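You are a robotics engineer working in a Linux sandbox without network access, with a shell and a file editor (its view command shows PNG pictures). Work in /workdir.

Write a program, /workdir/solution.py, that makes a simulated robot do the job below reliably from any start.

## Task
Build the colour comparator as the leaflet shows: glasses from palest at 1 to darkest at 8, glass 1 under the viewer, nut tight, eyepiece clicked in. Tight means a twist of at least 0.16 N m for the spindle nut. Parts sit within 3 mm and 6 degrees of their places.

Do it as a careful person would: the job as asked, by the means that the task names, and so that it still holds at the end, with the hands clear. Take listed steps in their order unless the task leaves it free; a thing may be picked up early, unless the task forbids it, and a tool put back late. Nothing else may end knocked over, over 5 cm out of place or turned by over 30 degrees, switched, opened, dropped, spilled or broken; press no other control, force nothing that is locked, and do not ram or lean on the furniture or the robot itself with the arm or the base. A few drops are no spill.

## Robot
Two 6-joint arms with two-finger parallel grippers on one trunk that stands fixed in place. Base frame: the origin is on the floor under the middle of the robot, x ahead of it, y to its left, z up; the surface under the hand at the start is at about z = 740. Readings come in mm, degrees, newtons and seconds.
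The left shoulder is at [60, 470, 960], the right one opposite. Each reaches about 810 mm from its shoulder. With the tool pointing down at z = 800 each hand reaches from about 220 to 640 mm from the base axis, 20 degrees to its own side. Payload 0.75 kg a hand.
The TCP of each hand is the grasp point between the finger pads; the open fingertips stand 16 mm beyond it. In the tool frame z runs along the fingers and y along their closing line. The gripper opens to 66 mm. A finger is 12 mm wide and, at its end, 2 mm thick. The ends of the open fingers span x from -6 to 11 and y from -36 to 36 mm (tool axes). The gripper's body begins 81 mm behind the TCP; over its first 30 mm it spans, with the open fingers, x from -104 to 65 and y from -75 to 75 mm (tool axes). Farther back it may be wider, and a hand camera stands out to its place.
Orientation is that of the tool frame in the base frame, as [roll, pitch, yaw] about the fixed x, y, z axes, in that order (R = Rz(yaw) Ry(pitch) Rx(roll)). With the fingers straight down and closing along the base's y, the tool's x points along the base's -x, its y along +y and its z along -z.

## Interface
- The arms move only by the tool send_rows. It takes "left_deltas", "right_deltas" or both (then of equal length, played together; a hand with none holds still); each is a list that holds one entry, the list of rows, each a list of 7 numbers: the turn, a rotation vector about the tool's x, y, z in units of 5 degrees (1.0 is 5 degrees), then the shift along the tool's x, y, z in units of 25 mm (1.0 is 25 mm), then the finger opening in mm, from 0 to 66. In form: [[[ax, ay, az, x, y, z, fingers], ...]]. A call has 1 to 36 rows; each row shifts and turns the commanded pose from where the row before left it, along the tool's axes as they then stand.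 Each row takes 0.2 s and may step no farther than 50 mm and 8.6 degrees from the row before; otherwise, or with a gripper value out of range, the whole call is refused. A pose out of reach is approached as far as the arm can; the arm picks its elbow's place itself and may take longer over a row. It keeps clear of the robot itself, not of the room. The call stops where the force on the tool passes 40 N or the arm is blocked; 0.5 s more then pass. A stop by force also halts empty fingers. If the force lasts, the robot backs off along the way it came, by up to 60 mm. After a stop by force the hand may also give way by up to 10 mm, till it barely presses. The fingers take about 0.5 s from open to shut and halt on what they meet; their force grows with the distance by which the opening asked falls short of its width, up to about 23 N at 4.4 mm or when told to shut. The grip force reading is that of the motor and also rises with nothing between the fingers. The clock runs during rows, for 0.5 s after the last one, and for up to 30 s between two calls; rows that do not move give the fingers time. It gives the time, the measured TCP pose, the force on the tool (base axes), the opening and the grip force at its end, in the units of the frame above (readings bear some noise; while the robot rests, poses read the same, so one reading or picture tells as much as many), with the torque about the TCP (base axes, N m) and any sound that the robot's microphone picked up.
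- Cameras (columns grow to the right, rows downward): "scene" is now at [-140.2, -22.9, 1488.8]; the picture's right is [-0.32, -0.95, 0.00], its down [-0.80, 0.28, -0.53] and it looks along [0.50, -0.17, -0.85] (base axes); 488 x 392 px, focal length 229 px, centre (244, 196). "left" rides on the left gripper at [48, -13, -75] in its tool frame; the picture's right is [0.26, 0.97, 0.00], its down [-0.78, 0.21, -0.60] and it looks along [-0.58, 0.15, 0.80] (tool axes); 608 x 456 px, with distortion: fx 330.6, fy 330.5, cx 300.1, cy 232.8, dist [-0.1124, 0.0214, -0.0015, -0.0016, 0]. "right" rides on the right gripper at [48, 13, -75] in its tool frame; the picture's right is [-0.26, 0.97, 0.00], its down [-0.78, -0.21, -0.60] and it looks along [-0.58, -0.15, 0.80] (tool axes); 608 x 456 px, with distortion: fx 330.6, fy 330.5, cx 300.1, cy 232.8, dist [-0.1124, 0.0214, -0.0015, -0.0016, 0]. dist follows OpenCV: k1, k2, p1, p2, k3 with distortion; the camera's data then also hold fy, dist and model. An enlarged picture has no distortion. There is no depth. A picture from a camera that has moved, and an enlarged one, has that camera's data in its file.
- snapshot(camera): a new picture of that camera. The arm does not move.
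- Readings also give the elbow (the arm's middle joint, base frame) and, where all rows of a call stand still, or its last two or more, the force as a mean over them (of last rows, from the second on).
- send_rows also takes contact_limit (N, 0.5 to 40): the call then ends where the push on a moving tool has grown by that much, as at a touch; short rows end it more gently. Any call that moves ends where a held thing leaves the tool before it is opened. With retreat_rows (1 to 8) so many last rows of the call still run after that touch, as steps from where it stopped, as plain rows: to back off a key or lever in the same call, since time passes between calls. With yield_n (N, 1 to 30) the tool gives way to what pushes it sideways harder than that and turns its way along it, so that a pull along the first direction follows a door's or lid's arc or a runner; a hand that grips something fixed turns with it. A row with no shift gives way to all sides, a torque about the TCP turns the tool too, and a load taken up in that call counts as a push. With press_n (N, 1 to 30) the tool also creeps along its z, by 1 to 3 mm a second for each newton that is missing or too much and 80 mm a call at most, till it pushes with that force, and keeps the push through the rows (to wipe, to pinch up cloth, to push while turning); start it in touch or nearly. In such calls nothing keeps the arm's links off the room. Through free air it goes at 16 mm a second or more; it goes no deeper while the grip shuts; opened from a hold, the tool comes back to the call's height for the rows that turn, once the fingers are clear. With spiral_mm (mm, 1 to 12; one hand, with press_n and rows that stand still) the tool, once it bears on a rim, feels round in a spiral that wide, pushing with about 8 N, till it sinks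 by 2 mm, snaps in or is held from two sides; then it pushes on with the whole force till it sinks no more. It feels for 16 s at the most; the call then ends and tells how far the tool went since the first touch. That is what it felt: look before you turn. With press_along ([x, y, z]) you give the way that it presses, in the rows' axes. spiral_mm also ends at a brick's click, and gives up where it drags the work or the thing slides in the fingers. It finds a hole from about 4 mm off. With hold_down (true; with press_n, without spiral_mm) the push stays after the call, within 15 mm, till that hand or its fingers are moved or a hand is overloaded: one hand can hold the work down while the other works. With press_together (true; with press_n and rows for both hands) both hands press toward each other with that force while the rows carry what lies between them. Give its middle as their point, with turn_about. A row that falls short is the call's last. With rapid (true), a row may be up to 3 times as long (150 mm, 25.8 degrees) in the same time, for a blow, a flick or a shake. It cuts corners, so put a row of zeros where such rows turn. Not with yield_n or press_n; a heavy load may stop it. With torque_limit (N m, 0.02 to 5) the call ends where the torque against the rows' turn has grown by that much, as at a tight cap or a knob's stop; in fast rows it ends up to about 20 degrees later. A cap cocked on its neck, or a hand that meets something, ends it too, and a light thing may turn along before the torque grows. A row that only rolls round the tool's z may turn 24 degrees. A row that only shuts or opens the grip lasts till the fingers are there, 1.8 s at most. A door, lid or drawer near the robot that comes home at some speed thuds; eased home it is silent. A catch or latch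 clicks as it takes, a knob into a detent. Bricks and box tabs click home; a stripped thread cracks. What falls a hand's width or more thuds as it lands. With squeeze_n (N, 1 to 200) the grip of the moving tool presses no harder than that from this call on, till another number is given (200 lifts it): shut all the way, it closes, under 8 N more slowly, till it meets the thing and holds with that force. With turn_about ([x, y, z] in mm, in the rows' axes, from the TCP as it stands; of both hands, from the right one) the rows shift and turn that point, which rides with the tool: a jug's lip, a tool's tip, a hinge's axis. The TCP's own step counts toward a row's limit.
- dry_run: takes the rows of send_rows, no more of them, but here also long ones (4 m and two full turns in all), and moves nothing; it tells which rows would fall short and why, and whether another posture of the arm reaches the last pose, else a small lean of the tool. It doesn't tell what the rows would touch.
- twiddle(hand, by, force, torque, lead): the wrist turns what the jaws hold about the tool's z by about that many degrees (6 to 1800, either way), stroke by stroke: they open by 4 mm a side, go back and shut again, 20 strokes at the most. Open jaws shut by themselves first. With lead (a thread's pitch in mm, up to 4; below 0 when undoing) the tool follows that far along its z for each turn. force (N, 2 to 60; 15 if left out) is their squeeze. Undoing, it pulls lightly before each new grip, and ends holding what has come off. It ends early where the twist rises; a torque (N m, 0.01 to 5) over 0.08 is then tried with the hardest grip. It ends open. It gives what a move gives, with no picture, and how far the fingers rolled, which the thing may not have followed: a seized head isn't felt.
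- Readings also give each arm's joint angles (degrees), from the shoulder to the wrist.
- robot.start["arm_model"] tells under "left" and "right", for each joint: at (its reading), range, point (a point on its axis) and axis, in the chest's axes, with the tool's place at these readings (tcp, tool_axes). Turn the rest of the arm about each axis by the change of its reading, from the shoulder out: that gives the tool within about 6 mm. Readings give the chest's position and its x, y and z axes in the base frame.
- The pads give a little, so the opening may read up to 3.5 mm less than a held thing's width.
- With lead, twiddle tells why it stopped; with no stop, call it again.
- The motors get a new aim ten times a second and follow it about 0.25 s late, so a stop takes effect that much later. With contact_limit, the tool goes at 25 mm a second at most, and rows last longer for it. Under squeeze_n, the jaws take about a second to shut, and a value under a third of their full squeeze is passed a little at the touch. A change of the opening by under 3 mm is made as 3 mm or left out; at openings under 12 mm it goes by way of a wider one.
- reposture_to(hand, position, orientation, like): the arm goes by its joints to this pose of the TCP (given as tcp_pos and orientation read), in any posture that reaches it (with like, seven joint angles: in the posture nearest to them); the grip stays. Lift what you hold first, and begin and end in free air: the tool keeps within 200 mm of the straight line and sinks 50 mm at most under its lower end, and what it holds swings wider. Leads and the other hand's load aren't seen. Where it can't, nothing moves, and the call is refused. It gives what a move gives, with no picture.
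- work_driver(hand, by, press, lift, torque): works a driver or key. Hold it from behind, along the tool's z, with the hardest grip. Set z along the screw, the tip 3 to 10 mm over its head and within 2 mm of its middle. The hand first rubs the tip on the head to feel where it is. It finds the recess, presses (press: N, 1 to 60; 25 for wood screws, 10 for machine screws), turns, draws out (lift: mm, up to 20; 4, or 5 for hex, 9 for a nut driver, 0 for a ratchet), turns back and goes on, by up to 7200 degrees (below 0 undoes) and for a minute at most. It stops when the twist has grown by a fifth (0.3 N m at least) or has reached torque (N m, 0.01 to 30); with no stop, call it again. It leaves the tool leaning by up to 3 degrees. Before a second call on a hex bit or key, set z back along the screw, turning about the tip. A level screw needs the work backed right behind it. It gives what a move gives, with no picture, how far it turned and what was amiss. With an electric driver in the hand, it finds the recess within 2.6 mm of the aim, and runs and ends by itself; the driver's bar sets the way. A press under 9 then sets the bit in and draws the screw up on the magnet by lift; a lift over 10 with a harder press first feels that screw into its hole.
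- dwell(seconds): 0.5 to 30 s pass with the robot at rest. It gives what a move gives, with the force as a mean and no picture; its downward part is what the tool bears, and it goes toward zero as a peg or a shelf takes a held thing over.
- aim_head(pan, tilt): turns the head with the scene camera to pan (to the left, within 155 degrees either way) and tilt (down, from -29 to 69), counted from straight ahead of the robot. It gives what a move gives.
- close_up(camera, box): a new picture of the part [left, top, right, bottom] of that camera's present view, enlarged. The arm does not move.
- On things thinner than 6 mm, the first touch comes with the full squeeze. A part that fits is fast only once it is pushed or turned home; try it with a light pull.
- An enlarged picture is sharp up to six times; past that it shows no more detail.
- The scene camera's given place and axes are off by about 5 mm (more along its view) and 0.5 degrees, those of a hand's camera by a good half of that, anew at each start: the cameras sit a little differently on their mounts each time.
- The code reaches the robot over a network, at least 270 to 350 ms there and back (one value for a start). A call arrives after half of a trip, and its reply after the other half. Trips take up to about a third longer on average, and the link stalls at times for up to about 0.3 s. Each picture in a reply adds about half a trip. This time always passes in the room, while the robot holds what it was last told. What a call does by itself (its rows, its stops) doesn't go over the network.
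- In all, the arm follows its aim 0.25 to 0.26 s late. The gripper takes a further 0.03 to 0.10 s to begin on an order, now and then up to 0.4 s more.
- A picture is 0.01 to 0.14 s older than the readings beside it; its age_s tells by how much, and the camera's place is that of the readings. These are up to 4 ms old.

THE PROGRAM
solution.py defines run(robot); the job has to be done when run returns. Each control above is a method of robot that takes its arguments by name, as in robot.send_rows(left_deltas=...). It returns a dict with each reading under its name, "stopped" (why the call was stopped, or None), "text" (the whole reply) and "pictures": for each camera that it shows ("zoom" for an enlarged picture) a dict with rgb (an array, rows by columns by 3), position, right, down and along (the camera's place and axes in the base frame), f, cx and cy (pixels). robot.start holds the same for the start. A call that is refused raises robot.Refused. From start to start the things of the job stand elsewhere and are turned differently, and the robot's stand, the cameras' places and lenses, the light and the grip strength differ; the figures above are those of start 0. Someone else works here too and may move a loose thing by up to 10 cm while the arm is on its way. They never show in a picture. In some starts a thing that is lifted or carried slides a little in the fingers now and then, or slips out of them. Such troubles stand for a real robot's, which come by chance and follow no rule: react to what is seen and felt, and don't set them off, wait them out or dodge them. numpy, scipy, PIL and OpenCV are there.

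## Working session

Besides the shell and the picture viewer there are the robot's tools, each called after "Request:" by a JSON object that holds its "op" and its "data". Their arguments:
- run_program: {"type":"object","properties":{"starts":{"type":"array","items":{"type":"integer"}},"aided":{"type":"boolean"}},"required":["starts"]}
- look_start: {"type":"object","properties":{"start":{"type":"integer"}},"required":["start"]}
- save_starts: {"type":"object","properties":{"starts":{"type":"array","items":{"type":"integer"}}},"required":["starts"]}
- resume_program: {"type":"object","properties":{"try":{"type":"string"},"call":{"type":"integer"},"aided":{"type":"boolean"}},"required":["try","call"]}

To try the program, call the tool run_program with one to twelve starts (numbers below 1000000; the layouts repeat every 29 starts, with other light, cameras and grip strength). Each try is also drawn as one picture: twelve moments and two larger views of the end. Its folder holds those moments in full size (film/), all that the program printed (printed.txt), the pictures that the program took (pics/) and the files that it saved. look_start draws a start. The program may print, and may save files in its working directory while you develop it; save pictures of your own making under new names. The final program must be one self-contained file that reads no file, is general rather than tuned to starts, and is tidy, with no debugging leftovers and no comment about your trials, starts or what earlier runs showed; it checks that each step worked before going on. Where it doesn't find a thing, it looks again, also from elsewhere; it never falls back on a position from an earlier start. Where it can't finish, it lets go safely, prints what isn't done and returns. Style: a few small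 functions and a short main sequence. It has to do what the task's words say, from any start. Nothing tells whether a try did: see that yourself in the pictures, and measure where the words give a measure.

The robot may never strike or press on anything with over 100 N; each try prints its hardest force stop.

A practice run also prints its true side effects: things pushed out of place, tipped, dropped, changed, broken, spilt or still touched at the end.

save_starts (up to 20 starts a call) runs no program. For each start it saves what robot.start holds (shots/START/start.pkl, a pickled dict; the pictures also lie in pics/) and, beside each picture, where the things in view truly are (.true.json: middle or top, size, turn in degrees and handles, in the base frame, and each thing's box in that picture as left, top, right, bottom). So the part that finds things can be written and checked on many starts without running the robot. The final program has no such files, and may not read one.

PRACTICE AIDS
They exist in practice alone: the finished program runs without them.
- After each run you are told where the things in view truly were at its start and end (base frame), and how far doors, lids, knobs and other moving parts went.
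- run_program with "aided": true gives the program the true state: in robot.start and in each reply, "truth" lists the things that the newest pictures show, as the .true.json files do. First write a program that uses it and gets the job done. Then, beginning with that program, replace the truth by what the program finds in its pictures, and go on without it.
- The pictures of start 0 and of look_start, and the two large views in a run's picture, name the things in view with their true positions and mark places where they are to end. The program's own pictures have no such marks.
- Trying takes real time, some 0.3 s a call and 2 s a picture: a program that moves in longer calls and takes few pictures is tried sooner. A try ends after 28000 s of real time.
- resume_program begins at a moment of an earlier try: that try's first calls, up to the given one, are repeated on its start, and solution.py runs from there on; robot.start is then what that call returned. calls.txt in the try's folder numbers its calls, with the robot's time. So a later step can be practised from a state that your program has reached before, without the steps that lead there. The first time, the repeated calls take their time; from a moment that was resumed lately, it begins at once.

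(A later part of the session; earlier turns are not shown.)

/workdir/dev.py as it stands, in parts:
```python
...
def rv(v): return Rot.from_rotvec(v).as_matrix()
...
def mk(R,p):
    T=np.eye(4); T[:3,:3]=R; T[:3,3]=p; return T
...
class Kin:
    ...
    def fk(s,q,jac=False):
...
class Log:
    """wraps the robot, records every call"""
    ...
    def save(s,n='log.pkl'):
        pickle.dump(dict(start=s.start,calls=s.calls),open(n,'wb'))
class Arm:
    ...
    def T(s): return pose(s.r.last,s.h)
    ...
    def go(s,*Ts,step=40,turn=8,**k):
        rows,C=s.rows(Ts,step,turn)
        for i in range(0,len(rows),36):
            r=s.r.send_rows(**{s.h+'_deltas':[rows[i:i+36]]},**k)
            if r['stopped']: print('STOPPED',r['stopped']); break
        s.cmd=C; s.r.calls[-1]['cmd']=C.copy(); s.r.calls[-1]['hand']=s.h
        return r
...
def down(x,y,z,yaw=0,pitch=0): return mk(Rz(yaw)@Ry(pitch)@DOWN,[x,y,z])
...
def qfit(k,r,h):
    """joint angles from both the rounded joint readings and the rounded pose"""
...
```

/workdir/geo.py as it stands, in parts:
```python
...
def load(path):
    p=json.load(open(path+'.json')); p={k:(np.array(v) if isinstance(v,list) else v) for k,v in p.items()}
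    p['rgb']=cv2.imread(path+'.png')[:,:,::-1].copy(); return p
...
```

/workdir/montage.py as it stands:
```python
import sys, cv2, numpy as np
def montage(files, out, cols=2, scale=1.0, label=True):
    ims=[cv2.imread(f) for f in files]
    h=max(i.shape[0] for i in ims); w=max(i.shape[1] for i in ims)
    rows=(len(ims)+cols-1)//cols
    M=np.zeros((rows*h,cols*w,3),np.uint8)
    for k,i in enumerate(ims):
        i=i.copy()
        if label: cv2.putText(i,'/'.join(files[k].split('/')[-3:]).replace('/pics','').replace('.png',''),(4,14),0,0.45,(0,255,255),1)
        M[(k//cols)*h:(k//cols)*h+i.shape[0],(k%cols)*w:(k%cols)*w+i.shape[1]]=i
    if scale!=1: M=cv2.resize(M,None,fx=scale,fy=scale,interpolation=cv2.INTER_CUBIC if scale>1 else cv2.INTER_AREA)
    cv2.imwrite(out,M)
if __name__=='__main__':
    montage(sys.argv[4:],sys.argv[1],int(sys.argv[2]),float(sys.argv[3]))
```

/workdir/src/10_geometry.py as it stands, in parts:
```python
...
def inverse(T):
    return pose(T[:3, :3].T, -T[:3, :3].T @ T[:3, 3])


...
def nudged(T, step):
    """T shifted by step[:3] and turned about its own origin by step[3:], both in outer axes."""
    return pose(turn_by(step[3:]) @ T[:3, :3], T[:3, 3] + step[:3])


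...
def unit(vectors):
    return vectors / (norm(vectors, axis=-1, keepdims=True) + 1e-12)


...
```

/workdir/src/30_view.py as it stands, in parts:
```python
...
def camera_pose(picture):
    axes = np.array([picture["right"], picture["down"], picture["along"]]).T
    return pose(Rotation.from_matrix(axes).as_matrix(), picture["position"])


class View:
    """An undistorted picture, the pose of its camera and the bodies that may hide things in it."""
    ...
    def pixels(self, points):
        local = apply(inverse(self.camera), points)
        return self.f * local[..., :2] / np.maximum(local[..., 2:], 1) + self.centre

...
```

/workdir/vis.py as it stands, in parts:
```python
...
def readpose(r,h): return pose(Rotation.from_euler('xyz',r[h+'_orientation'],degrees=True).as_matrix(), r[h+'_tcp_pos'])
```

View /workdir/tmp/m.png

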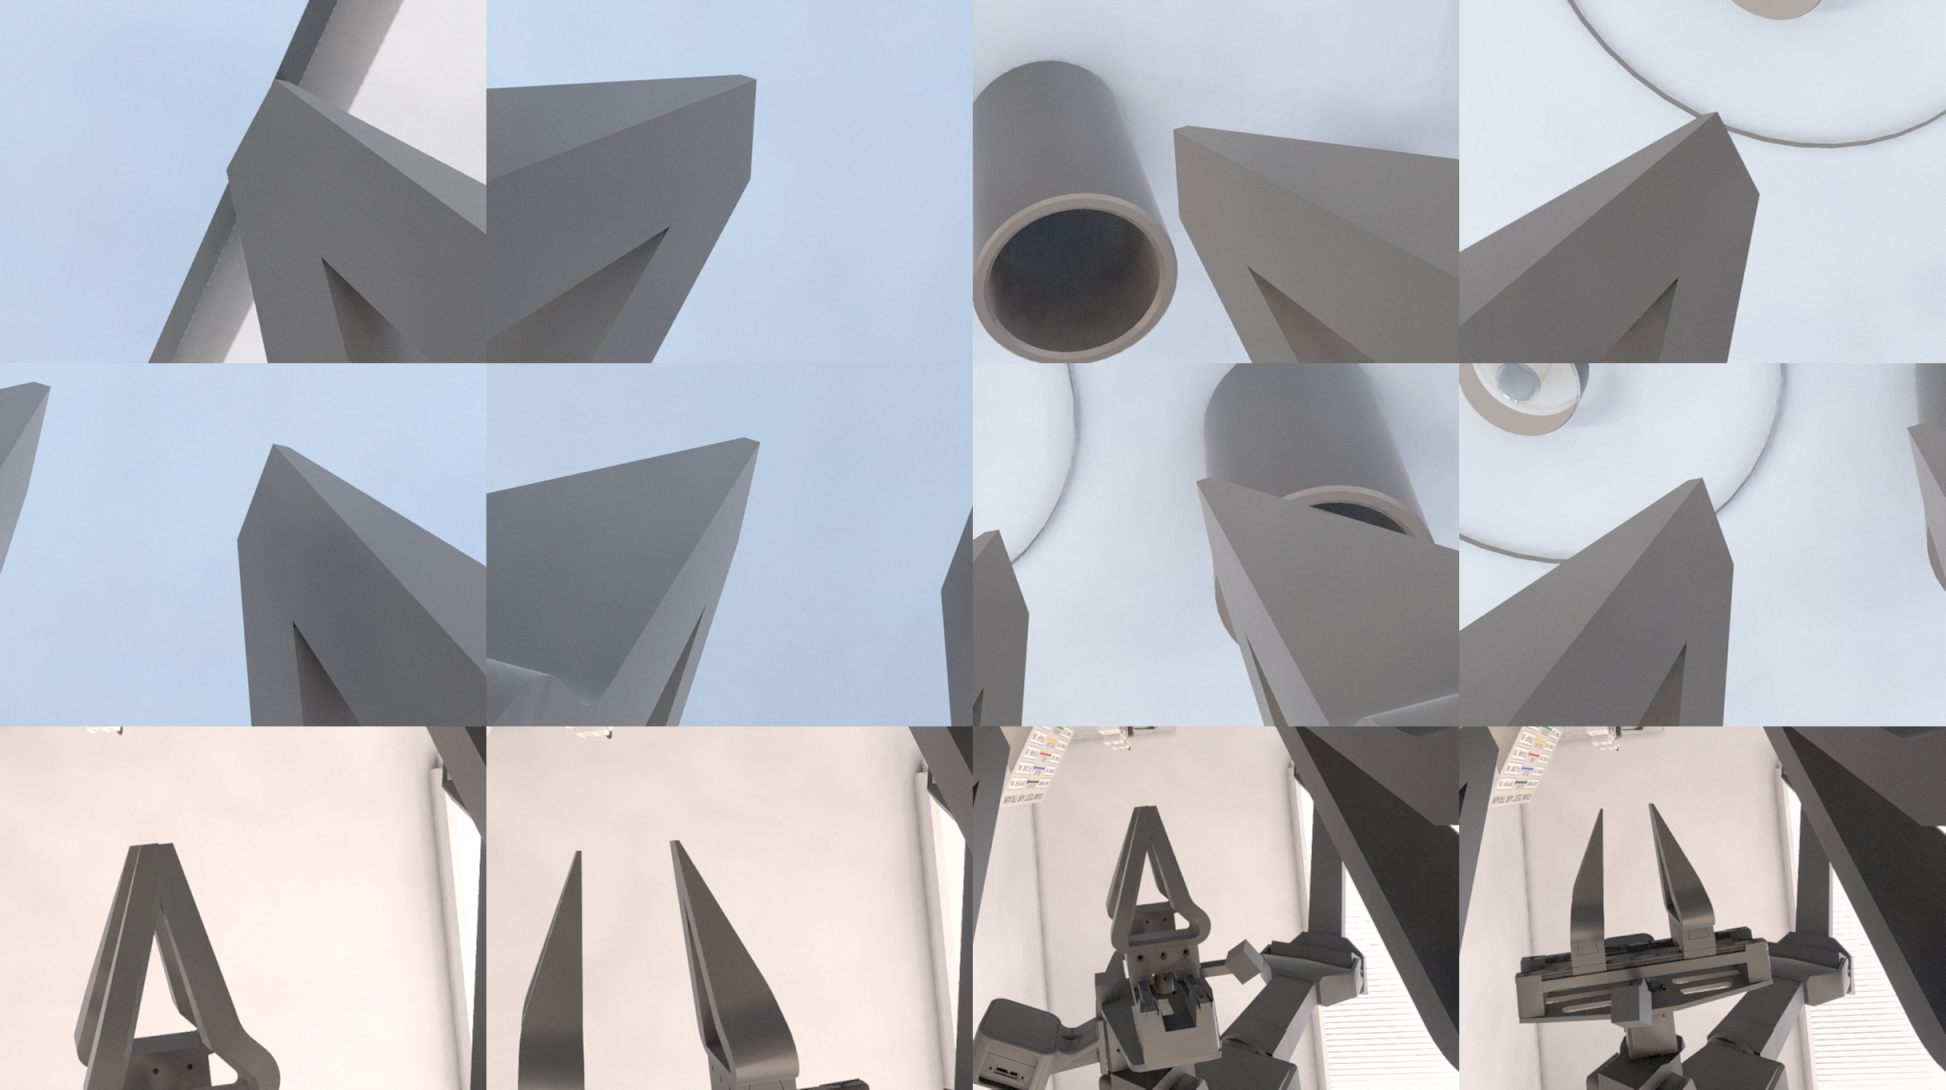

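```bash
cd /workdir; cat > g_finger.py <<'E'
from vis import *
from scipy.optimize import least_squares
D=pickle.load(open('runs/010_start0/log.pkl','rb'))
cs=[c for c in D['calls'] if c['name']=='close_up']
tiles=[0,1,2,3,12,13,14,15]
obs={0:dict(A=(275,79),B=(227,170),C=(323,258),O=(289,83),a=(486,232),b=(268,363),o=(486,183)),
1:dict(A=(756,79),B=(750.5,180),C=(669,227),O=(741,75),a=(487,178),b=(652,363),o=(487,88)),
2:dict(A=(1174,129),B=(1180,218),C=(1248,266),O=(1188,126),a=(1458,277),b=(1252,363),o=(1458,159)),
3:dict(A=(1717,113),B=(1759.5,194),C=(1678,277),O=(1705,117),a=(1460,310),b=(1728,363),o=(1460,251)),
4:dict(A=(273,444),B=(237.5,541),C=(293,621),O=(288,447),a=(486,668),b=(251,726),o=(486,566)),
5:dict(A=(759.5,442),C=(706,605),O=(743.5,437.5),o=(487,492),b=(680,726)),
6:dict(A=(1197,481),O=(1211,478),o=(1458,549)),
7:dict(A=(1702,478),B=(1733.5,565),C=(1686,643),O=(1689,481),b=(1721,726),o=(1460,616))}
def f(x,show=False):
    V=dict(A=np.r_[x[0],x[1],16],B=np.r_[x[2],x[1],x[3]],C=x[4:7],O=np.r_[x[7],x[8],16],a=np.r_[x[9],x[10],-25],b=np.r_[x[11],x[12],-25],o=np.r_[x[13],x[14],-25])
    out=[]
    for k,ob in obs.items():
        c=cs[tiles[k]]; h=c['args']['camera']; p=c['reply']['pictures']['zoom']; m=x[15:21] if h=='left' else x[21:27]
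        M=nudged(inverse(readpose(c['state'],h))@camera_pose(p),m); v=View(p,M); w=c['state'][h+'_width']; sg=1 if k%2==0 else -1
        P=lambda n:v.pixels((V[n]+[0,w/2,0])*[1,sg,1])
        for n,u in ob.items():
            u=(np.array(u)-[486.4*(k%4),364.8*(k//4)]+.5)/.8-.5
            if n.isupper(): out+=list(P(n)-u)
            else:
                a,b=P(n.upper()),P(n); d=unit(b-a); out.append((u-a)@[-d[1],d[0]])
    if show: print(V); print(np.round(out,1)); print(x[15:])
    return np.r_[out,x[15:18]/3,x[18:21]/.3,x[21:24]/3,x[24:27]/.3,(x[10]-x[12])*3]
x0=np.r_[5,0,-3,16,1,0,0,5,2,20,1,-12,1,20,12,np.zeros(12)]
r=least_squares(f,x0); f(r.x,True); print([c['state'][c['args']['camera']+'_width'] for c in cs])
E
python g_finger.py
```

```text
{'A': array([ 7.83,  0.07, 16.  ]), 'B': array([-2.23,  0.07, 16.03]), 'C': array([ 1.75,  1.7 , -2.26]), 'O': array([ 7.83,  1.45, 16.  ]), 'a': array([ 16.68,   3.22, -25.  ]), 'b': array([-15.11,   3.2 , -25.  ]), 'o': array([ 16.64,  18.53, -25.  ])}
[ 0.3  3.  -0.6  2.3 -1.3  5.2  0.4  2.4  0.4 -1.2 -4.8  0.2  3.4 -1.6  1.2 -1.3  3.9 -0.4  3.6  3.1 -0.7  2.3 -0.1  0.4  1.8 -0.4 -1.1  0.4 -0.1  0.   1.   0.4  5.3
  1.9 -2.9  2.  -0.3 -0.8 -0.5  0.7 -4.  -0.2 -2.4 -4.4  2.  -4.   1.5 -4.7 -1.1 -3.6  1.9 -3.   1.5 -0.9  4.3 -0.3 -2.4  0.4 -4.5  0.4 -1.6 -4.2 -0.4 -1.6  2.4 -1.5
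  2.  -3.1 -1.   0.4 -0.4  1.3 -1.7 -0.7 -1.9  0.8  1.8  9.8]
[-3.07  0.6   2.44  0.43 -0.15  0.1   3.07  0.66 -3.9   0.09  0.32 -0.27]
[66.0, 66.0, 66.0, 66.0, 45.1, 45.1, 45.1, 45.1, 29.9, 29.9, 29.9, 29.9, 20.0, 20.0, 20.0, 20.0, 65.3, 65.3, 65.3, 65.3]
```

```bash
cd /workdir; sed -i 's/(V\[n\]+\[0,w\/2,0\])\*\[1,sg,1\]/(V[n]+[0,w\/2*(1+x[27]),0])*[1,sg,1]+sg*np.array([x[28],0,x[29]])/; s/np.zeros(12)\]/np.zeros(15)]/' g_finger.py; python g_finger.py
```

```text
{'A': array([ 3.62,  0.07, 16.  ]), 'B': array([-7.45,  0.07, 16.02]), 'C': array([-3.17,  1.95, -3.9 ]), 'O': array([ 3.62,  1.59, 16.  ]), 'a': array([ 12.4 ,   3.48, -25.  ]), 'b': array([-20.93,   3.49, -25.  ]), 'o': array([ 12.44,  18.87, -25.  ])}
[-0.2  2.3 -0.6  1.6 -2.1  3.6 -0.1  1.7  0.2 -1.3 -4.  -0.3  2.8 -1.6  1.4 -2.2  4.5 -1.1  3.   1.7 -0.4  2.2 -0.5  0.8  1.8 -0.6 -1.5 -0.4 -0.6  0.3  0.7  1.1  5.2
  1.3 -2.8  1.9 -0.2 -1.  -0.2  0.1 -3.8 -0.3 -1.6 -4.2  1.8 -2.6  1.8 -3.6 -0.6 -2.7  1.6 -1.7  0.6  0.3  3.4  1.3 -3.   1.  -3.9  1.8 -2.2 -4.   0.2 -0.3  3.4 -0.3
  2.9 -3.  -1.2 -0.3 -0.   0.8 -2.1 -0.9 -2.1  0.1  2.   9.2]
[ -3.38  -0.71  -6.22   0.36  -0.24   0.28   3.38   2.3  -13.49   0.15   0.23  -0.07   0.1   -0.29   0.36]
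[66.0, 66.0, 66.0, 66.0, 45.1, 45.1, 45.1, 45.1, 29.9, 29.9, 29.9, 29.9, 20.0, 20.0, 20.0, 20.0, 65.3, 65.3, 65.3, 65.3]
```

```bash
cd /workdir
python - <<'E'
from dev import *
import pickle
for s in (0,7):
  st=pickle.load(open(f'shots/{s}/start.pkl','rb'))
  for h in ('left','right'):
    m=st['arm_model'][h]
    if s==0 and h=='left': print(m)
    k=Kin(st,h); q=np.zeros(6); T=np.eye(4)
    for a,p,d in zip(k.a,k.p,np.radians(q-k.q0)):
        print((T[:3,:3]@a).round(3),T[:3,:3]@p+T[:3,3]); R=rv(a*d); T=T@mk(R,p-R@p)
    print(k.fk(q)[:3].round(3)); print(k.rng.tolist())
for s in range(20):
  st=pickle.load(open(f'shots/{s}/start.pkl','rb')); print(st['left_tcp_pos'],st['left_orientation'],st['right_tcp_pos'],st['right_orientation'],st['chest position'])
print([k for k in st])
E
```

```text
{'at': [61.16, 21.85, 0.0, 59.49, 0.06, 99.33, 61.1], 'range': [[-175.0, 175.0], [-104.0, 70.0], [0.0, 0.0], [2.0, 178.0], [-175.0, 175.0], [-105.0, 126.0], [-175.0, 175.0]], 'point': [[60.0, 470.0, -48.1], [60.0, 470.0, 0.0], [60.0, 470.0, 0.0], [140.5, 323.8, 256.3], [235.9, 150.6, 286.4], [283.6, 64.0, 301.4], [282.9, 65.0, 196.7]], 'axis': [[0.0, 0.0, -1.0], [0.876, 0.4824, 0.0], [0.0, 0.0, 0.0], [0.876, 0.4824, 0.0], [-0.4769, 0.866, -0.1505], [0.876, 0.4822, -0.0011], [0.0067, -0.0098, 0.9999]], 'slides': [False, False, False, False, False, False, False], 'tcp': [282.3, 65.9, 101.7], 'tool_axes': [[-1.0, 0.0003, 0.0059], [0.0004, 1.0, 0.0098], [-0.0059, 0.0098, -0.9999]]}
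[ 0.  0. -1.] [ 60.  470.  911.9]
[-0.  1.  0.] [ 60. 470. 960.]
[-0.  1. -0.] [ 119.52  469.99 1260.  ]
[-0. -0. -1.] [ 119.53  470.01 1460.02]
[0. 1. 0.] [ 119.59  470.02 1560.02]
[-0.  0. -1.] [ 119.58  470.   1664.72]
[[   1.      0.     -0.    119.56]
 [  -0.      1.     -0.    469.97]
 [   0.      0.      1.   1759.73]]
[[-175.0, 175.0], [-104.0, 70.0], [2.0, 178.0], [-175.0, 175.0], [-105.0, 126.0], [-175.0, 175.0]]
[0. 0. 1.] [  60. -470.  912.]
[-0.  1.  0.] [  60. -470.  960.]
[-0.  1.  0.] [ 119.56 -469.96 1259.96]
[0. 0. 1.] [ 119.57 -469.96 1459.98]
[ 0.  1. -0.] [ 119.53 -470.01 1559.96]
[-0.  0.  1.] [ 119.57 -470.   1664.76]
[[   1.     -0.     -0.    119.5 ]
 [   0.      1.      0.   -469.96]
 [   0.     -0.      1.   1759.77]]
[[-175.0, 175.0], [-104.0, 70.0], [2.0, 178.0], [-175.0, 175.0], [-105.0, 126.0], [-175.0, 175.0]]
[ 0.  0. -1.] [ 60. 470. 912.]
[-0.  1.  0.] [ 60. 470. 960.]
[-0.  1.  0.] [ 119.56  469.96 1259.96]
[ 0. -0. -1.] [ 119.46  470.01 1459.99]
[-0.  1.  0.] [ 119.47  469.99 1559.91]
[ 0. -0. -1.] [ 119.39  470.06 1664.72]
[[   1.      0.     -0.    119.3 ]
 [  -0.      1.      0.    470.05]
 [   0.     -0.      1.   1759.73]]
[[-175.0, 175.0], [-104.0, 70.0], [2.0, 178.0], [-175.0, 175.0], [-105.0, 126.0], [-175.0, 175.0]]
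[0. 0. 1.] [  60.  -470.   911.9]
[0. 1. 0.] [  60. -470.  960.]
[ 0.  1. -0.] [ 119.58 -469.96 1259.98]
[ 0. -0.  1.] [ 119.55 -469.97 1459.94]
[-0.  1. -0.] [ 119.58 -469.97 1559.92]
[0. 0. 1.] [ 119.62 -469.98 1664.63]
[[   1.     -0.     -0.    119.52]
 [   0.      1.      0.   -469.91]
 [   0.     -0.      1.   1759.63]]
[[-175.0, 175.0], [-104.0, 70.0], [2.0, 178.0], [-175.0, 175.0], [-105.0, 126.0], [-175.0, 175.0]]
[282.3, 66.1, 1061.7] [179.4, -0.3, -180.0] [386.7, -280.0, 1002.3] [-179.8, -0.5, -179.9] [-0.1, 0.1, 959.9]
[342.9, 239.6, 1092.2] [179.5, -0.5, 179.9] [352.9, -28.8, 1011.3] [-179.3, -0.4, -179.9] [0.1, 0.1, 959.9]
[338.8, 103.2, 990.9] [179.4, -0.4, 179.9] [408.1, -193.9, 986.5] [-179.6, -0.6, -180.0] [0.1, -0.0, 959.9]
[344.4, 236.4, 1025.9] [179.7, -0.5, 179.9] [336.6, -110.5, 1043.1] [-179.3, -0.5, -179.9] [-0.1, -0.1, 960.0]
[379.1, 176.7, 985.6] [179.4, -0.5, 179.9] [334.5, -116.4, 1044.1] [-179.4, -0.4, -180.0] [0.1, 0.1, 960.0]
[331.2, 126.3, 1023.1] [179.4, -0.5, -180.0] [451.6, -303.7, 1009.1] [180.0, -0.7, -179.9] [-0.0, 0.0, 960.0]
[345.3, 77.5, 986.3] [179.3, -0.5, 180.0] [381.3, -171.9, 989.5] [-179.5, -0.4, -179.9] [0.0, 0.0, 959.9]
[437.0, 272.7, 1017.5] [179.6, -0.6, 180.0] [342.4, -90.1, 1009.3] [-179.5, -0.4, -179.9] [0.0, 0.2, 960.1]
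[277.5, 85.4, 1064.5] [179.4, -0.3, 179.9] [355.0, -220.9, 999.6] [-179.6, -0.4, -179.9] [-0.0, 0.0, 960.0]
[341.7, 283.4, 992.9] [179.6, -0.5, -180.0] [337.1, -108.0, 988.6] [-179.4, -0.5, -179.9] [-0.1, -0.0, 959.9]
[280.9, 73.4, 1055.0] [179.3, -0.4, -180.0] [319.6, -153.1, 1023.6] [-179.5, -0.4, -179.9] [0.1, -0.0, 959.9]
[388.3, 273.3, 1018.3] [179.6, -0.5, -180.0] [344.9, -79.0, 985.1] [-179.3, -0.4, -179.9] [0.1, 0.1, 960.0]
[342.1, 93.2, 1025.3] [179.3, -0.4, 179.9] [359.4, -214.2, 987.1] [-179.5, -0.4, -180.0] [-0.0, -0.0, 960.0]
[362.4, 208.2, 986.4] [179.6, -0.5, 179.9] [344.6, -81.6, 1019.1] [-179.3, -0.5, -179.9] [0.1, 0.1, 959.9]
[374.3, 186.2, 1016.3] [179.5, -0.5, -180.0] [408.3, -230.8, 999.3] [-179.5, -0.6, -179.9] [0.1, -0.1, 960.2]
[384.4, 164.1, 984.1] [179.4, -0.5, 179.9] [278.6, -79.5, 1084.8] [-179.4, -0.4, -179.9] [-0.0, -0.1, 960.1]
[455.4, 317.8, 989.3] [179.7, -0.5, 179.9] [345.9, -73.4, 995.7] [-179.4, -0.4, -179.9] [0.1, -0.1, 960.0]
[320.8, 150.6, 1027.9] [179.4, -0.4, 180.0] [318.1, -155.6, 1036.6] [-179.6, -0.4, -179.9] [0.0, 0.2, 960.0]
[423.3, 332.1, 1029.3] [179.8, -0.5, 179.9] [347.3, -69.0, 996.7] [-179.4, -0.4, -179.9] [-0.0, -0.1, 960.1]
[287.9, 35.2, 1040.0] [179.3, -0.4, 180.0] [299.3, -352.1, 1088.9] [-179.8, -0.4, -179.9] [-0.1, -0.1, 959.8]
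['stopped', 'text', 'clock', 'left_tcp_pos', 'left_orientation', 'left_contact_force', 'left_moment', 'left_width', 'left_finger_force', 'left_joint angles', 'left_elbow', 'right_tcp_pos', 'right_orientation', 'right_contact_force', 'right_moment', 'right_width', 'right_finger_force', 'right_joint angles', 'right_elbow', 'chest position', 'chest axes', 'head pan, tilt', 'pictures', 'arm_model']
```

```bash
cd /workdir; ls runs; cat an_j3.py; cat runs/007*/solution.py 2>/dev/null | head -50
```

```text
002_start0
003_start0
004_start0
005_start0
006_start1
006_start2
006_start3
006_start4
007_start4
008_start0
008_start1
008_start10
008_start11
008_start2
008_start3
008_start4
008_start5
008_start6
008_start7
008_start8
008_start9
009_start0
010_start0
from dev import *
import sys,glob
D=pickle.load(open(sorted(glob.glob('runs/*'))[-1]+'/log.pkl','rb'))
K={h:Kin(D['start'],h) for h in ('left','right')}
for i,c in enumerate(D['calls']):
    r=c['reply']; o=[]
    for h in K:
        q=qfit(K[h],r,h); o.append(' '.join('%5.2f'%v for v in K[h].ik(c['cmds'][h],q)-q))
    if i<46 or i>=69 and i<81: print('%2d %-5s %-5s'%(i,c['note'],c['name'][:5]),' | '.join(o), (c['cmds']['right'][:3,3]-r['right_tcp_pos']).round(1))
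import sys; sys.path.insert(0,'/workdir')
from dev import *
def run(robot):
    R=Log(robot); L=Arm(R,'left'); A=Arm(R,'right'); rng=np.random.default_rng(1)
    def both(TL,TR,extra=0):
        a,Ca=L.rows(TL); b,Cb=A.rows(TR); n=max(len(a),len(b))+extra; z=[0,0,0,0,0,0,66]
        R.send_rows(left_deltas=[a+[z]*(n-len(a))],right_deltas=[b+[z]*(n-len(b))]); L.cmd=Ca; A.cmd=Cb
        R.calls[-1]['cmds']=dict(left=Ca,right=Cb)
    def dw(t):
        R.dwell(seconds=t); R.calls[-1]['cmds']=dict(left=L.cmd,right=A.cmd)
    try:
        for (x,y,z) in [(400,250,900),(350,480,880),(540,200,880),(400,250,900)]:
            both([down(x,y,z)],[down(x,-y,z)])
            q0={a.h:a.k.ik(a.cmd,a.q) for a in (L,A)}
            S=np.array([1,3,2,2,2,2.])
            def mv(*ds): both(*[[a.k.fk(q0[a.h]+d) for d in ds] for a in (L,A)])
            for sg in (1,-1):
                R.note='fast'; mv(-sg*S,-sg*S); mv(0*S); dw(.5); dw(1.5); mv(0*S)
                R.note='slow'; mv(-sg*S,-sg*S); mv(*[-sg*S*t for t in (.6,.3,.15,.05,0)]); dw(.5)
                R.note='creep'
                for i in range(1,4): mv(sg*S*.05*i)
    finally:
        R.save()
```

```bash
cd /workdir; sed -i "s#sorted(glob.glob('runs/\*'))\[-1\]#'runs/007_start4'#" an_j3.py; python an_j3.py | head -48
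```

```text
 0 None  send_ -0.35 -0.50  0.37  0.01 -0.15 -0.45 | -0.03 -0.12  1.12 -0.19 -0.76  0.04 [-2.7 -2.7 -4.4]
 1 fast  send_ -0.06 -1.20 -0.35 -0.47 -0.16  0.15 |  0.12 -1.15 -0.43 -0.75 -0.29  0.34 [ 4.1  1.  11. ]
 2 fast  send_  0.13  1.08  0.35  0.02  0.24  0.25 |  0.19  1.10  0.02 -0.18  0.41  0.52 [-2.6 -0.8 -7.9]
 3 fast  dwell  0.08  0.83  0.29 -0.09 -0.21  0.17 |  0.17  0.88 -0.01 -0.27  0.22  0.35 [-1.5 -0.5 -6.2]
 4 fast  dwell  0.05  0.80  0.31 -0.08 -0.28  0.16 |  0.14  0.87 -0.08 -0.26  0.23  0.34 [-1.2 -0.5 -5.8]
 5 fast  send_  0.03  0.78  0.30 -0.08 -0.29  0.16 |  0.13  0.84 -0.07 -0.25  0.21  0.34 [-1.1 -0.4 -5.7]
 6 slow  send_ -0.16 -1.28 -0.15 -0.36 -0.56 -0.04 | -0.03 -1.27 -0.67 -0.56 -0.08  0.15 [ 5.   0.9 12.9]
 7 slow  send_  0.12  0.79  0.23 -0.15  0.13  0.26 |  0.10  0.67  0.37 -0.17  0.19  0.24 [-3.  -1.7 -6.5]
 8 slow  dwell  0.12  0.67  0.22 -0.16  0.03  0.26 |  0.09  0.67  0.29 -0.18  0.22  0.24 [-2.6 -1.6 -6.1]
 9 creep send_  0.07  0.83  0.12 -0.07  0.13  0.34 |  0.11  0.66  0.34 -0.29  0.04  0.33 [-2.3 -1.6 -6.3]
10 creep send_  0.11  0.61  0.13 -0.10 -0.09  0.22 |  0.18  0.80  0.05 -0.18  0.16  0.44 [-1.9 -0.4 -5.8]
11 creep send_  0.14  0.71  0.18 -0.40  0.11  0.34 |  0.11  0.68  0.03 -0.37  0.01  0.54 [-0.5 -0.8 -4.9]
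12 fast  send_ -0.00  0.68  0.73  0.04  0.04  0.06 |  0.31  0.90  0.10 -0.26  0.02  0.61 [-2.4 -0.1 -6.4]
13 fast  send_ -0.07 -1.30 -0.04 -0.49 -0.37 -0.07 |  0.28 -1.02 -0.82 -0.69 -0.21  0.33 [ 5.8  3.5 10.9]
14 fast  dwell -0.04 -1.20 -0.06 -0.37 -0.17 -0.05 |  0.30 -0.99 -0.78 -0.67 -0.16  0.33 [ 5.3  3.4 10.5]
15 fast  dwell -0.06 -1.13 -0.00 -0.35 -0.18 -0.06 |  0.32 -0.90 -0.70 -0.67 -0.09  0.33 [4.5 3.1 9.5]
16 fast  send_ -0.05 -1.11  0.02 -0.37 -0.17 -0.06 |  0.32 -0.87 -0.67 -0.66 -0.09  0.33 [4.3 3.  9.1]
17 slow  send_  0.08  0.88  0.37 -0.09  0.24  0.35 |  0.40  1.23 -0.31  0.02  0.50  0.63 [-2.9  1.4 -6.8]
18 slow  send_ -0.18 -1.32 -0.29 -0.30 -0.48  0.03 | -0.06 -1.18 -0.67 -0.55 -0.08  0.05 [ 5.8  1.4 11.3]
19 slow  dwell -0.18 -1.18 -0.27 -0.29 -0.26  0.03 | -0.06 -1.18 -0.57 -0.50 -0.05  0.04 [ 5.1  0.9 11. ]
20 creep send_ -0.22 -1.20 -0.21 -0.28 -0.17 -0.06 | -0.09 -1.27 -0.13 -0.57 -0.31 -0.06 [ 4.1 -0.3  9.5]
21 creep send_ -0.13 -1.32 -0.12 -0.39 -0.21 -0.15 |  0.01 -1.30 -0.19 -0.57 -0.18  0.04 [ 3.5  0.4 10.1]
22 creep send_ -0.16 -1.14 -0.09 -0.47  0.00  0.06 |  0.00 -1.37 -0.28 -0.56 -0.26  0.24 [ 4.3  0.7 11. ]
23 creep send_ -0.43 -0.65 -0.09 -1.09  0.17  0.31 | -0.19 -1.12  0.41 -0.99 -0.33  0.78 [-0.1 -3.7  4. ]
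24 fast  send_ -0.16 -0.85 -0.61 -1.23 -0.26  0.18 |  0.06 -1.10 -0.58 -1.48 -0.22  0.75 [ 5.4 -3.9  8.9]
25 fast  send_  0.35  1.06 -0.02 -1.09  0.13  1.00 |  0.25  0.49  0.44 -1.09 -0.03  0.85 [-3.6 -1.6 -4.4]
26 fast  dwell  0.22  0.89  0.00 -0.99  0.02  0.70 |  0.23  0.47  0.40 -1.08 -0.05  0.77 [-3.2 -1.7 -4.1]
27 fast  dwell  0.21  0.88 -0.05 -1.00 -0.04  0.70 |  0.22  0.39  0.33 -1.10 -0.03  0.77 [-2.7 -1.8 -3.4]
28 fast  send_  0.17  0.87 -0.06 -0.98 -0.04  0.69 |  0.21  0.39  0.30 -1.11 -0.04  0.77 [-2.5 -1.9 -3.3]
29 slow  send_  0.13 -0.72 -0.68 -1.10 -0.24  0.61 | -0.18 -0.94 -0.62 -1.21 -0.15  0.38 [ 5.2 -4.5  8.2]
30 slow  send_  0.32  0.96 -0.08 -0.93  0.47  0.89 |  0.13  0.56 -0.01 -1.01  0.45  0.96 [-2.4 -2.  -2.8]
31 slow  dwell  0.31  0.93 -0.12 -0.93  0.45  0.89 |  0.13  0.56 -0.08 -1.01  0.48  0.96 [-2.1 -2.  -2.5]
32 creep send_  0.38  0.78 -0.07 -1.20  0.38  1.10 |  0.18  0.54 -0.03 -1.40  0.45  1.06 [-2.2 -2.8 -2.7]
33 creep send_  0.04  0.91  0.01 -1.01  0.23  0.79 |  0.20  0.45 -0.01 -1.32  0.45  1.16 [-2.3 -2.7 -2.2]
34 creep send_ -0.02  0.71  0.07 -0.92  0.23  0.79 |  0.16  0.35  0.11 -1.21  0.36  1.16 [-2.6 -2.5 -2.3]
35 fast  send_  0.18  0.78  0.10 -0.90  0.23  0.79 |  0.10  0.51  0.33 -1.30  0.06  0.98 [-3.6 -3.1 -3.6]
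36 fast  send_ -0.55 -1.13 -0.69 -1.12 -0.16 -0.12 | -0.31 -1.23 -0.69 -1.31 -0.23  0.27 [ 7.  -5.5  8.9]
37 fast  dwell -0.47 -0.90 -0.61 -1.11  0.11 -0.00 | -0.19 -1.12 -0.63 -1.30 -0.16  0.37 [ 6.3 -4.8  8.1]
38 fast  dwell -0.46 -0.82 -0.56 -1.10  0.16 -0.00 | -0.19 -1.09 -0.49 -1.30 -0.15  0.37 [ 5.3 -4.7  7.4]
39 fast  send_ -0.45 -0.82 -0.51 -1.10  0.15  0.00 | -0.18 -1.03 -0.49 -1.29 -0.12  0.38 [ 5.  -4.6  7.2]
40 slow  send_  0.10  0.76 -0.01 -0.93  0.74  0.90 | -0.07  0.55  0.40 -1.08  0.28  0.68 [-4.9 -3.2 -3.8]
41 slow  send_ -0.23 -1.10 -0.57 -1.01 -0.06  0.19 | -0.05 -1.22 -0.61 -1.30  0.04  0.66 [ 5.6 -4.   8.5]
42 slow  dwell -0.17 -1.10 -0.44 -1.00 -0.02  0.20 | -0.06 -1.14 -0.52 -1.30  0.05  0.66 [ 4.8 -4.   7.8]
43 creep send_ -0.00 -1.20 -0.49 -1.19 -0.13  1.00 |  0.06 -1.26 -0.49 -1.40 -0.04  0.67 [ 5.1 -3.8  8.3]
44 creep send_  0.03 -0.91 -0.59 -1.14  0.12  0.97 |  0.06 -1.02 -0.51 -1.49  0.16  0.96 [ 4.1 -3.8  7.3]
45 creep send_ -0.02 -1.08 -0.58 -1.25  0.06  0.87 |  0.17 -1.07 -0.51 -1.58  0.06  0.88 [ 4.6 -3.6  7.6]
69 creep send_  0.14 -1.31  0.32 -0.06  0.21  0.36 |  0.17 -1.45  0.36 -0.39  0.21  0.24 [-1.1 -0.7  8.5]
70 fast  send_ -0.18 -1.01 -0.98 -0.48  0.22 -0.26 | -0.09 -1.36 -0.15 -0.66 -0.56  0.05 [ 4.4 -0.3 11.1]
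```

```bash
cd /workdir; cat > solution.py <<'E'
import sys; sys.path.insert(0,'/workdir')
from dev import *
def run(robot):
    R=Log(robot); L=Arm(R,'left'); A=Arm(R,'right')
    def S(note,rows,**k):
        r=R.send_rows(right_deltas=[[list(map(float,x))+[66.] for x in rows]],**k); q=qfit(A.k,r,'right')
        print('%-8s'%note,np.array(r['right_tcp_pos']),q,'%.1f'%r['clock'],r['stopped'] or '')
    try:
        A.go(down(430,-200,1020)); A.go(down(430,-200,990))
        for i in range(3): S('zero',[[0]*6])
        for i in range(6): S('tiny',[[0,0,0,0,0,.001]])
        for i in range(6): S('0.25mm',[[0,0,0,0,0,.01]])
        for i in range(6): S('1mm',[[0,0,0,0,0,.04]])
        for i in range(6): S('5mm',[[0,0,0,0,0,.04]]*5)
        for i in range(6): S('5mm+0',[[0,0,0,0,0,.2]]+[[0]*6]*3)
        for i in range(6): S('5mm cl',[[0,0,0,0,0,.2]],contact_limit=15)
        A.go(down(430,-200,1040)); S('down',[[0,0,0,0,0,1]])
        for i in range(4): S('press',[[0]*6],press_n=3); print(R.last['text'][:300])
        S('zero',[[0]*6])
        for i in range(3): S('1mm',[[0,0,0,0,0,.04]])
    finally:
        R.save()
E
sed -i 's/for i in range(4): S(.press/for i in range(1): S('"'"'press/' solution.py
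```

```text
(no output)
```

Request:
{"op": "run_program", "data": {"starts": [2]}}

```text
start 2: the program ran to its end; ended at 59 s after 48 calls; force stops 0; side effects: none; picture: runs/011_start2/film.png
truly, at the start (base frame, mm): comparator base middle [539.0, -58.0, 792.0], turned -180.0 degrees; daylight filter middle [364.0, -286.0, 746.0], turned -45.0 degrees; colour wheel middle [649.0, 115.0, 750.0], turned -167.0 degrees; white glass standard middle [533.0, 70.0, 747.0], turned -178.0 degrees; cream glass standard middle [385.0, 157.0, 747.0], turned 167.0 degrees; yellow glass standard middle [291.0, 126.0, 747.0], turned -86.0 degrees; gold glass standard middle [519.0, 253.0, 747.0], turned -133.0 degrees; orange glass standard middle [391.0, 48.0, 747.0], turned 93.0 degrees; red glass standard middle [470.0, 77.0, 747.0], turned -161.0 degrees; brown glass standard middle [511.0, 151.0, 747.0], turned 169.0 degrees; black glass standard middle [403.0, 218.0, 747.0], turned 113.0 degrees; wheel cover middle [559.0, -377.0, 748.0], turned 169.0 degrees; sample cell middle [486.0, -206.0, 777.0], turned 146.0 degrees; light shield middle [436.0, -283.0, 775.0], turned 131.0 degrees; prism viewer middle [334.0, -381.0, 753.0], turned -23.0 degrees; spindle nut middle [336.0, -203.0, 748.0], turned -147.0 degrees
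truly, at the end (base frame, mm): comparator base middle [539.0, -58.0, 792.0], turned -180.0 degrees; daylight filter middle [364.0, -286.0, 746.0], turned -45.0 degrees; colour wheel middle [649.0, 115.0, 750.0], turned -167.0 degrees; white glass standard middle [533.0, 70.0, 747.0], turned -178.0 degrees; cream glass standard middle [385.0, 157.0, 747.0], turned 167.0 degrees; yellow glass standard middle [291.0, 126.0, 747.0], turned -86.0 degrees; gold glass standard middle [519.0, 253.0, 747.0], turned -133.0 degrees; orange glass standard middle [391.0, 48.0, 747.0], turned 93.0 degrees; red glass standard middle [470.0, 77.0, 747.0], turned -161.0 degrees; brown glass standard middle [511.0, 151.0, 747.0], turned 169.0 degrees; black glass standard middle [403.0, 218.0, 747.0], turned 113.0 degrees; wheel cover middle [559.0, -377.0, 748.0], turned 169.0 degrees; sample cell middle [486.0, -206.0, 777.0], turned 146.0 degrees; light shield middle [436.0, -283.0, 775.0], turned 131.0 degrees; prism viewer middle [334.0, -381.0, 753.0], turned -23.0 degrees; spindle nut middle [336.0, -203.0, 748.0], turned -147.0 degrees
    [ 430.  -200.   995.2] [36.09 19.72 75.51  0.09 84.21 36.08] 19.9 
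1mm      [ 430.2 -199.6  994.4] [36.12 19.78 75.59  0.09 84.01 36.09] 20.9 
1mm      [ 430.4 -199.4  992.8] [36.12 19.84 75.78  0.09 83.76 36.09] 21.9 
1mm      [ 430.2 -199.6  991.6] [36.12 19.81 76.08  0.09 83.48 36.09] 22.9 
1mm      [ 430.1 -199.6  990.3] [36.12 19.83 76.28  0.09 83.27 36.09] 24.0 
5mm      [ 430.  -199.6  984.5] [36.12 19.97 77.2   0.11 82.2  36.09] 25.9 
5mm      [ 430.9 -198.8  980.4] [36.13 20.17 77.69  0.11 81.3  36.09] 27.7 
5mm      [ 430.3 -199.1  976.3] [36.15 20.22 78.39  0.11 80.67 36.09] 29.5 
5mm      [ 430.3 -199.3  970.2] [36.12 20.33 79.39  0.12 79.48 36.09] 31.3 
5mm      [ 430.7 -198.8  966.6] [36.17 20.56 79.74  0.09 78.86 36.1 ] 33.2 
5mm      [ 430.4 -199.1  960.7] [36.16 20.7  80.68  0.09 77.78 36.1 ] 35.0 
5mm+0    [ 429.9 -199.2  955.5] [36.19 20.83 81.48  0.08 76.86 36.08] 36.6 
5mm+0    [ 429.7 -199.2  950.5] [36.19 20.95 82.28  0.1  75.87 36.  ] 38.2 
5mm+0    [ 429.6 -199.7  945.5] [36.15 21.2  82.89  0.09 75.11 36.02] 39.9 
5mm+0    [ 430.8 -198.6  940.6] [36.17 21.72 83.02  0.1  74.4  36.02] 41.6 
5mm+0    [ 430.2 -199.1  935.3] [36.17 21.93 83.73  0.09 73.61 36.  ] 43.2 
5mm+0    [ 430.8 -198.6  931.2] [36.18 22.19 84.16  0.09 72.77 36.1 ] 45.0 
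5mm cl   [ 431.5 -198.   926.6] [36.18 22.61 84.39  0.1  72.09 36.1 ] 46.0 
5mm cl   [ 431.1 -197.9  921.1] [36.21 22.91 85.01  0.11 71.2  36.11] 47.1 
5mm cl   [ 430.6 -198.5  916.3] [36.19 23.03 85.79  0.1  70.28 36.1 ] 48.1 
5mm cl   [ 430.7 -198.1  911.2] [36.22 23.45 86.17  0.11 69.5  36.11] 49.2 
5mm cl   [ 431.1 -197.7  905.8] [36.23 23.9  86.51  0.11 68.7  36.11] 50.3 
5mm cl   [ 431.2 -197.4  901.3] [36.24 24.29 86.79  0.12 68.08 36.11] 51.4 
down     [ 431.  -198.   921.4] [36.22 23.31 84.31  0.08 72.2  36.11] 53.6 
press    [ 430.8 -198.3  919.7] [36.2  23.3  84.67  0.1  71.78 36.1 ] 54.6 
clock: 54.6
left_tcp_pos: [338.6, 103.4, 990.8]
left_orientation: [179.4, -0.5, 179.9]
left_contact_force: [0.2, 0.1, 0.5]
left_moment: [0.01, 0.0, 0.01]
left_width: 66.0
left_finger_force: 0.0
left_joint angles: [52.8, 21.2, 0.0, 74.0, 0.1, 85.5, 52.6]
left_elbow: [159.0, 339.2, 1217.8]
right_tcp_p
zero     [ 430.7 -198.4  919.5] [36.22 23.31 84.69  0.01 71.79 36.12] 55.7 
1mm      [ 430.4 -198.5  918.6] [36.23 23.3  84.88  0.02 71.59 36.12] 56.8 
1mm      [ 429.8 -198.7  917.4] [36.25 23.31 85.12  0.03 71.4  36.12] 57.8 
1mm      [ 430.1 -198.5  917.2] [36.25 23.29 85.19  0.03 71.2  36.12] 58.9
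```

```bash
cd /workdir; cat runs/011_start2/printed.txt
```

```text
zero     [ 428.8 -199.5  999.4] [36.22 19.47 75.1   0.09 84.81 36.09] 3.2 
zero     [ 428.7 -199.6  999.1] [36.22 19.49 75.12  0.09 84.82 36.09] 4.2 
zero     [ 428.9 -199.9  999. ] [36.18 19.48 75.17  0.1  84.8  36.1 ] 5.3 
tiny     [ 428.9 -199.9  998.7] [36.18 19.5  75.18  0.1  84.79 36.1 ] 6.3 
tiny     [ 428.9 -200.   998.5] [36.17 19.51 75.2   0.1  84.79 36.1 ] 7.4 
tiny     [ 428.8 -200.1  998. ] [36.18 19.55 75.23  0.08 84.79 36.1 ] 8.4 
tiny     [ 428.8 -200.1  997.8] [36.17 19.56 75.28  0.09 84.72 36.1 ] 9.5 
tiny     [ 428.8 -200.2  997.6] [36.16 19.57 75.3   0.09 84.72 36.1 ] 10.5 
tiny     [ 428.8 -200.1  997.5] [36.17 19.58 75.3   0.09 84.71 36.1 ] 11.6 
0.25mm   [ 428.8 -200.2  997.3] [36.16 19.59 75.31  0.09 84.71 36.1 ] 12.6 
0.25mm   [ 429.  -200.3  996.5] [36.12 19.62 75.41  0.1  84.59 36.09] 13.6 
0.25mm   [ 428.9 -200.4  996.2] [36.12 19.64 75.43  0.1  84.59 36.09] 14.7 
0.25mm   [ 428.9 -200.4  996. ] [36.12 19.63 75.49  0.11 84.57 36.09] 15.7 
0.25mm   [ 428.9 -200.3  995.9] [36.13 19.67 75.46  0.12 84.58 36.09] 16.7 
0.25mm   [ 429.1 -200.3  995.8] [36.12 19.7  75.43  0.1  84.52 36.09] 17.8 
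1mm      [ 430.  -200.   995.6] [36.09 19.7  75.47  0.09 84.28 36.08] 18.8 
1mm      [ 430.  -200.   995.2] [36.09 19.72 75.51  0.09 84.21 36.08] 19.9 
1mm      [ 430.2 -199.6  994.4] [36.12 19.78 75.59  0.09 84.01 36.09] 20.9 
1mm      [ 430.4 -199.4  992.8] [36.12 19.84 75.78  0.09 83.76 36.09] 21.9 
1mm      [ 430.2 -199.6  991.6] [36.12 19.81 76.08  0.09 83.48 36.09] 22.9 
1mm      [ 430.1 -199.6  990.3] [36.12 19.83 76.28  0.09 83.27 36.09] 24.0 
5mm      [ 430.  -199.6  984.5] [36.12 19.97 77.2   0.11 82.2  36.09] 25.9 
5mm      [ 430.9 -198.8  980.4] [36.13 20.17 77.69  0.11 81.3  36.09] 27.7 
5mm      [ 430.3 -199.1  976.3] [36.15 20.22 78.39  0.11 80.67 36.09] 29.5 
5mm      [ 430.3 -199.3  970.2] [36.12 20.33 79.39  0.12 79.48 36.09] 31.3 
5mm      [ 430.7 -198.8  966.6] [36.17 20.56 79.74  0.09 78.86 36.1 ] 33.2 
5mm      [ 430.4 -199.1  960.7] [36.16 20.7  80.68  0.09 77.78 36.1 ] 35.0 
5mm+0    [ 429.9 -199.2  955.5] [36.19 20.83 81.48  0.08 76.86 36.08] 36.6 
5mm+0    [ 429.7 -199.2  950.5] [36.19 20.95 82.28  0.1  75.87 36.  ] 38.2 
5mm+0    [ 429.6 -199.7  945.5] [36.15 21.2  82.89  0.09 75.11 36.02] 39.9 
5mm+0    [ 430.8 -198.6  940.6] [36.17 21.72 83.02  0.1  74.4  36.02] 41.6 
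5mm+0    [ 430.2 -199.1  935.3] [36.17 21.93 83.73  0.09 73.61 36.  ] 43.2 
5mm+0    [ 430.8 -198.6  931.2] [36.18 22.19 84.16  0.09 72.77 36.1 ] 45.0 
5mm cl   [ 431.5 -198.   926.6] [36.18 22.61 84.39  0.1  72.09 36.1 ] 46.0 
5mm cl   [ 431.1 -197.9  921.1] [36.21 22.91 85.01  0.11 71.2  36.11] 47.1 
5mm cl   [ 430.6 -198.5  916.3] [36.19 23.03 85.79  0.1  70.28 36.1 ] 48.1 
5mm cl   [ 430.7 -198.1  911.2] [36.22 23.45 86.17  0.11 69.5  36.11] 49.2 
5mm cl   [ 431.1 -197.7  905.8] [36.23 23.9  86.51  0.11 68.7  36.11] 50.3 
5mm cl   [ 431.2 -197.4  901.3] [36.24 24.29 86.79  0.12 68.08 36.11] 51.4 
down     [ 431.  -198.   921.4] [36.22 23.31 84.31  0.08 72.2  36.11] 53.6 
press    [ 430.8 -198.3  919.7] [36.2  23.3  84.67  0.1  71.78 36.1 ] 54.6 
clock: 54.6
left_tcp_pos: [338.6, 103.4, 990.8]
left_orientation: [179.4, -0.5, 179.9]
left_contact_force: [0.2, 0.1, 0.5]
left_moment: [0.01, 0.0, 0.01]
left_width: 66.0
left_finger_force: 0.0
left_joint angles: [52.8, 21.2, 0.0, 74.0, 0.1, 85.5, 52.6]
left_elbow: [159.0, 339.2, 1217.8]
right_tcp_p
zero     [ 430.7 -198.4  919.5] [36.22 23.31 84.69  0.01 71.79 36.12] 55.7 
1mm      [ 430.4 -198.5  918.6] [36.23 23.3  84.88  0.02 71.59 36.12] 56.8 
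1mm      [ 429.8 -198.7  917.4] [36.25 23.31 85.12  0.03 71.4  36.12] 57.8 
1mm      [ 430.1 -198.5  917.2] [36.25 23.29 85.19  0.03 71.2  36.12] 58.9 
```

```bash
cd /workdir
python montage.py tmp/m.png 3 1 $(ls runs/004_start0/pics/0{20,23,27,30,34,37,41,44,48}_*.png)
```

```text
(no output)
```

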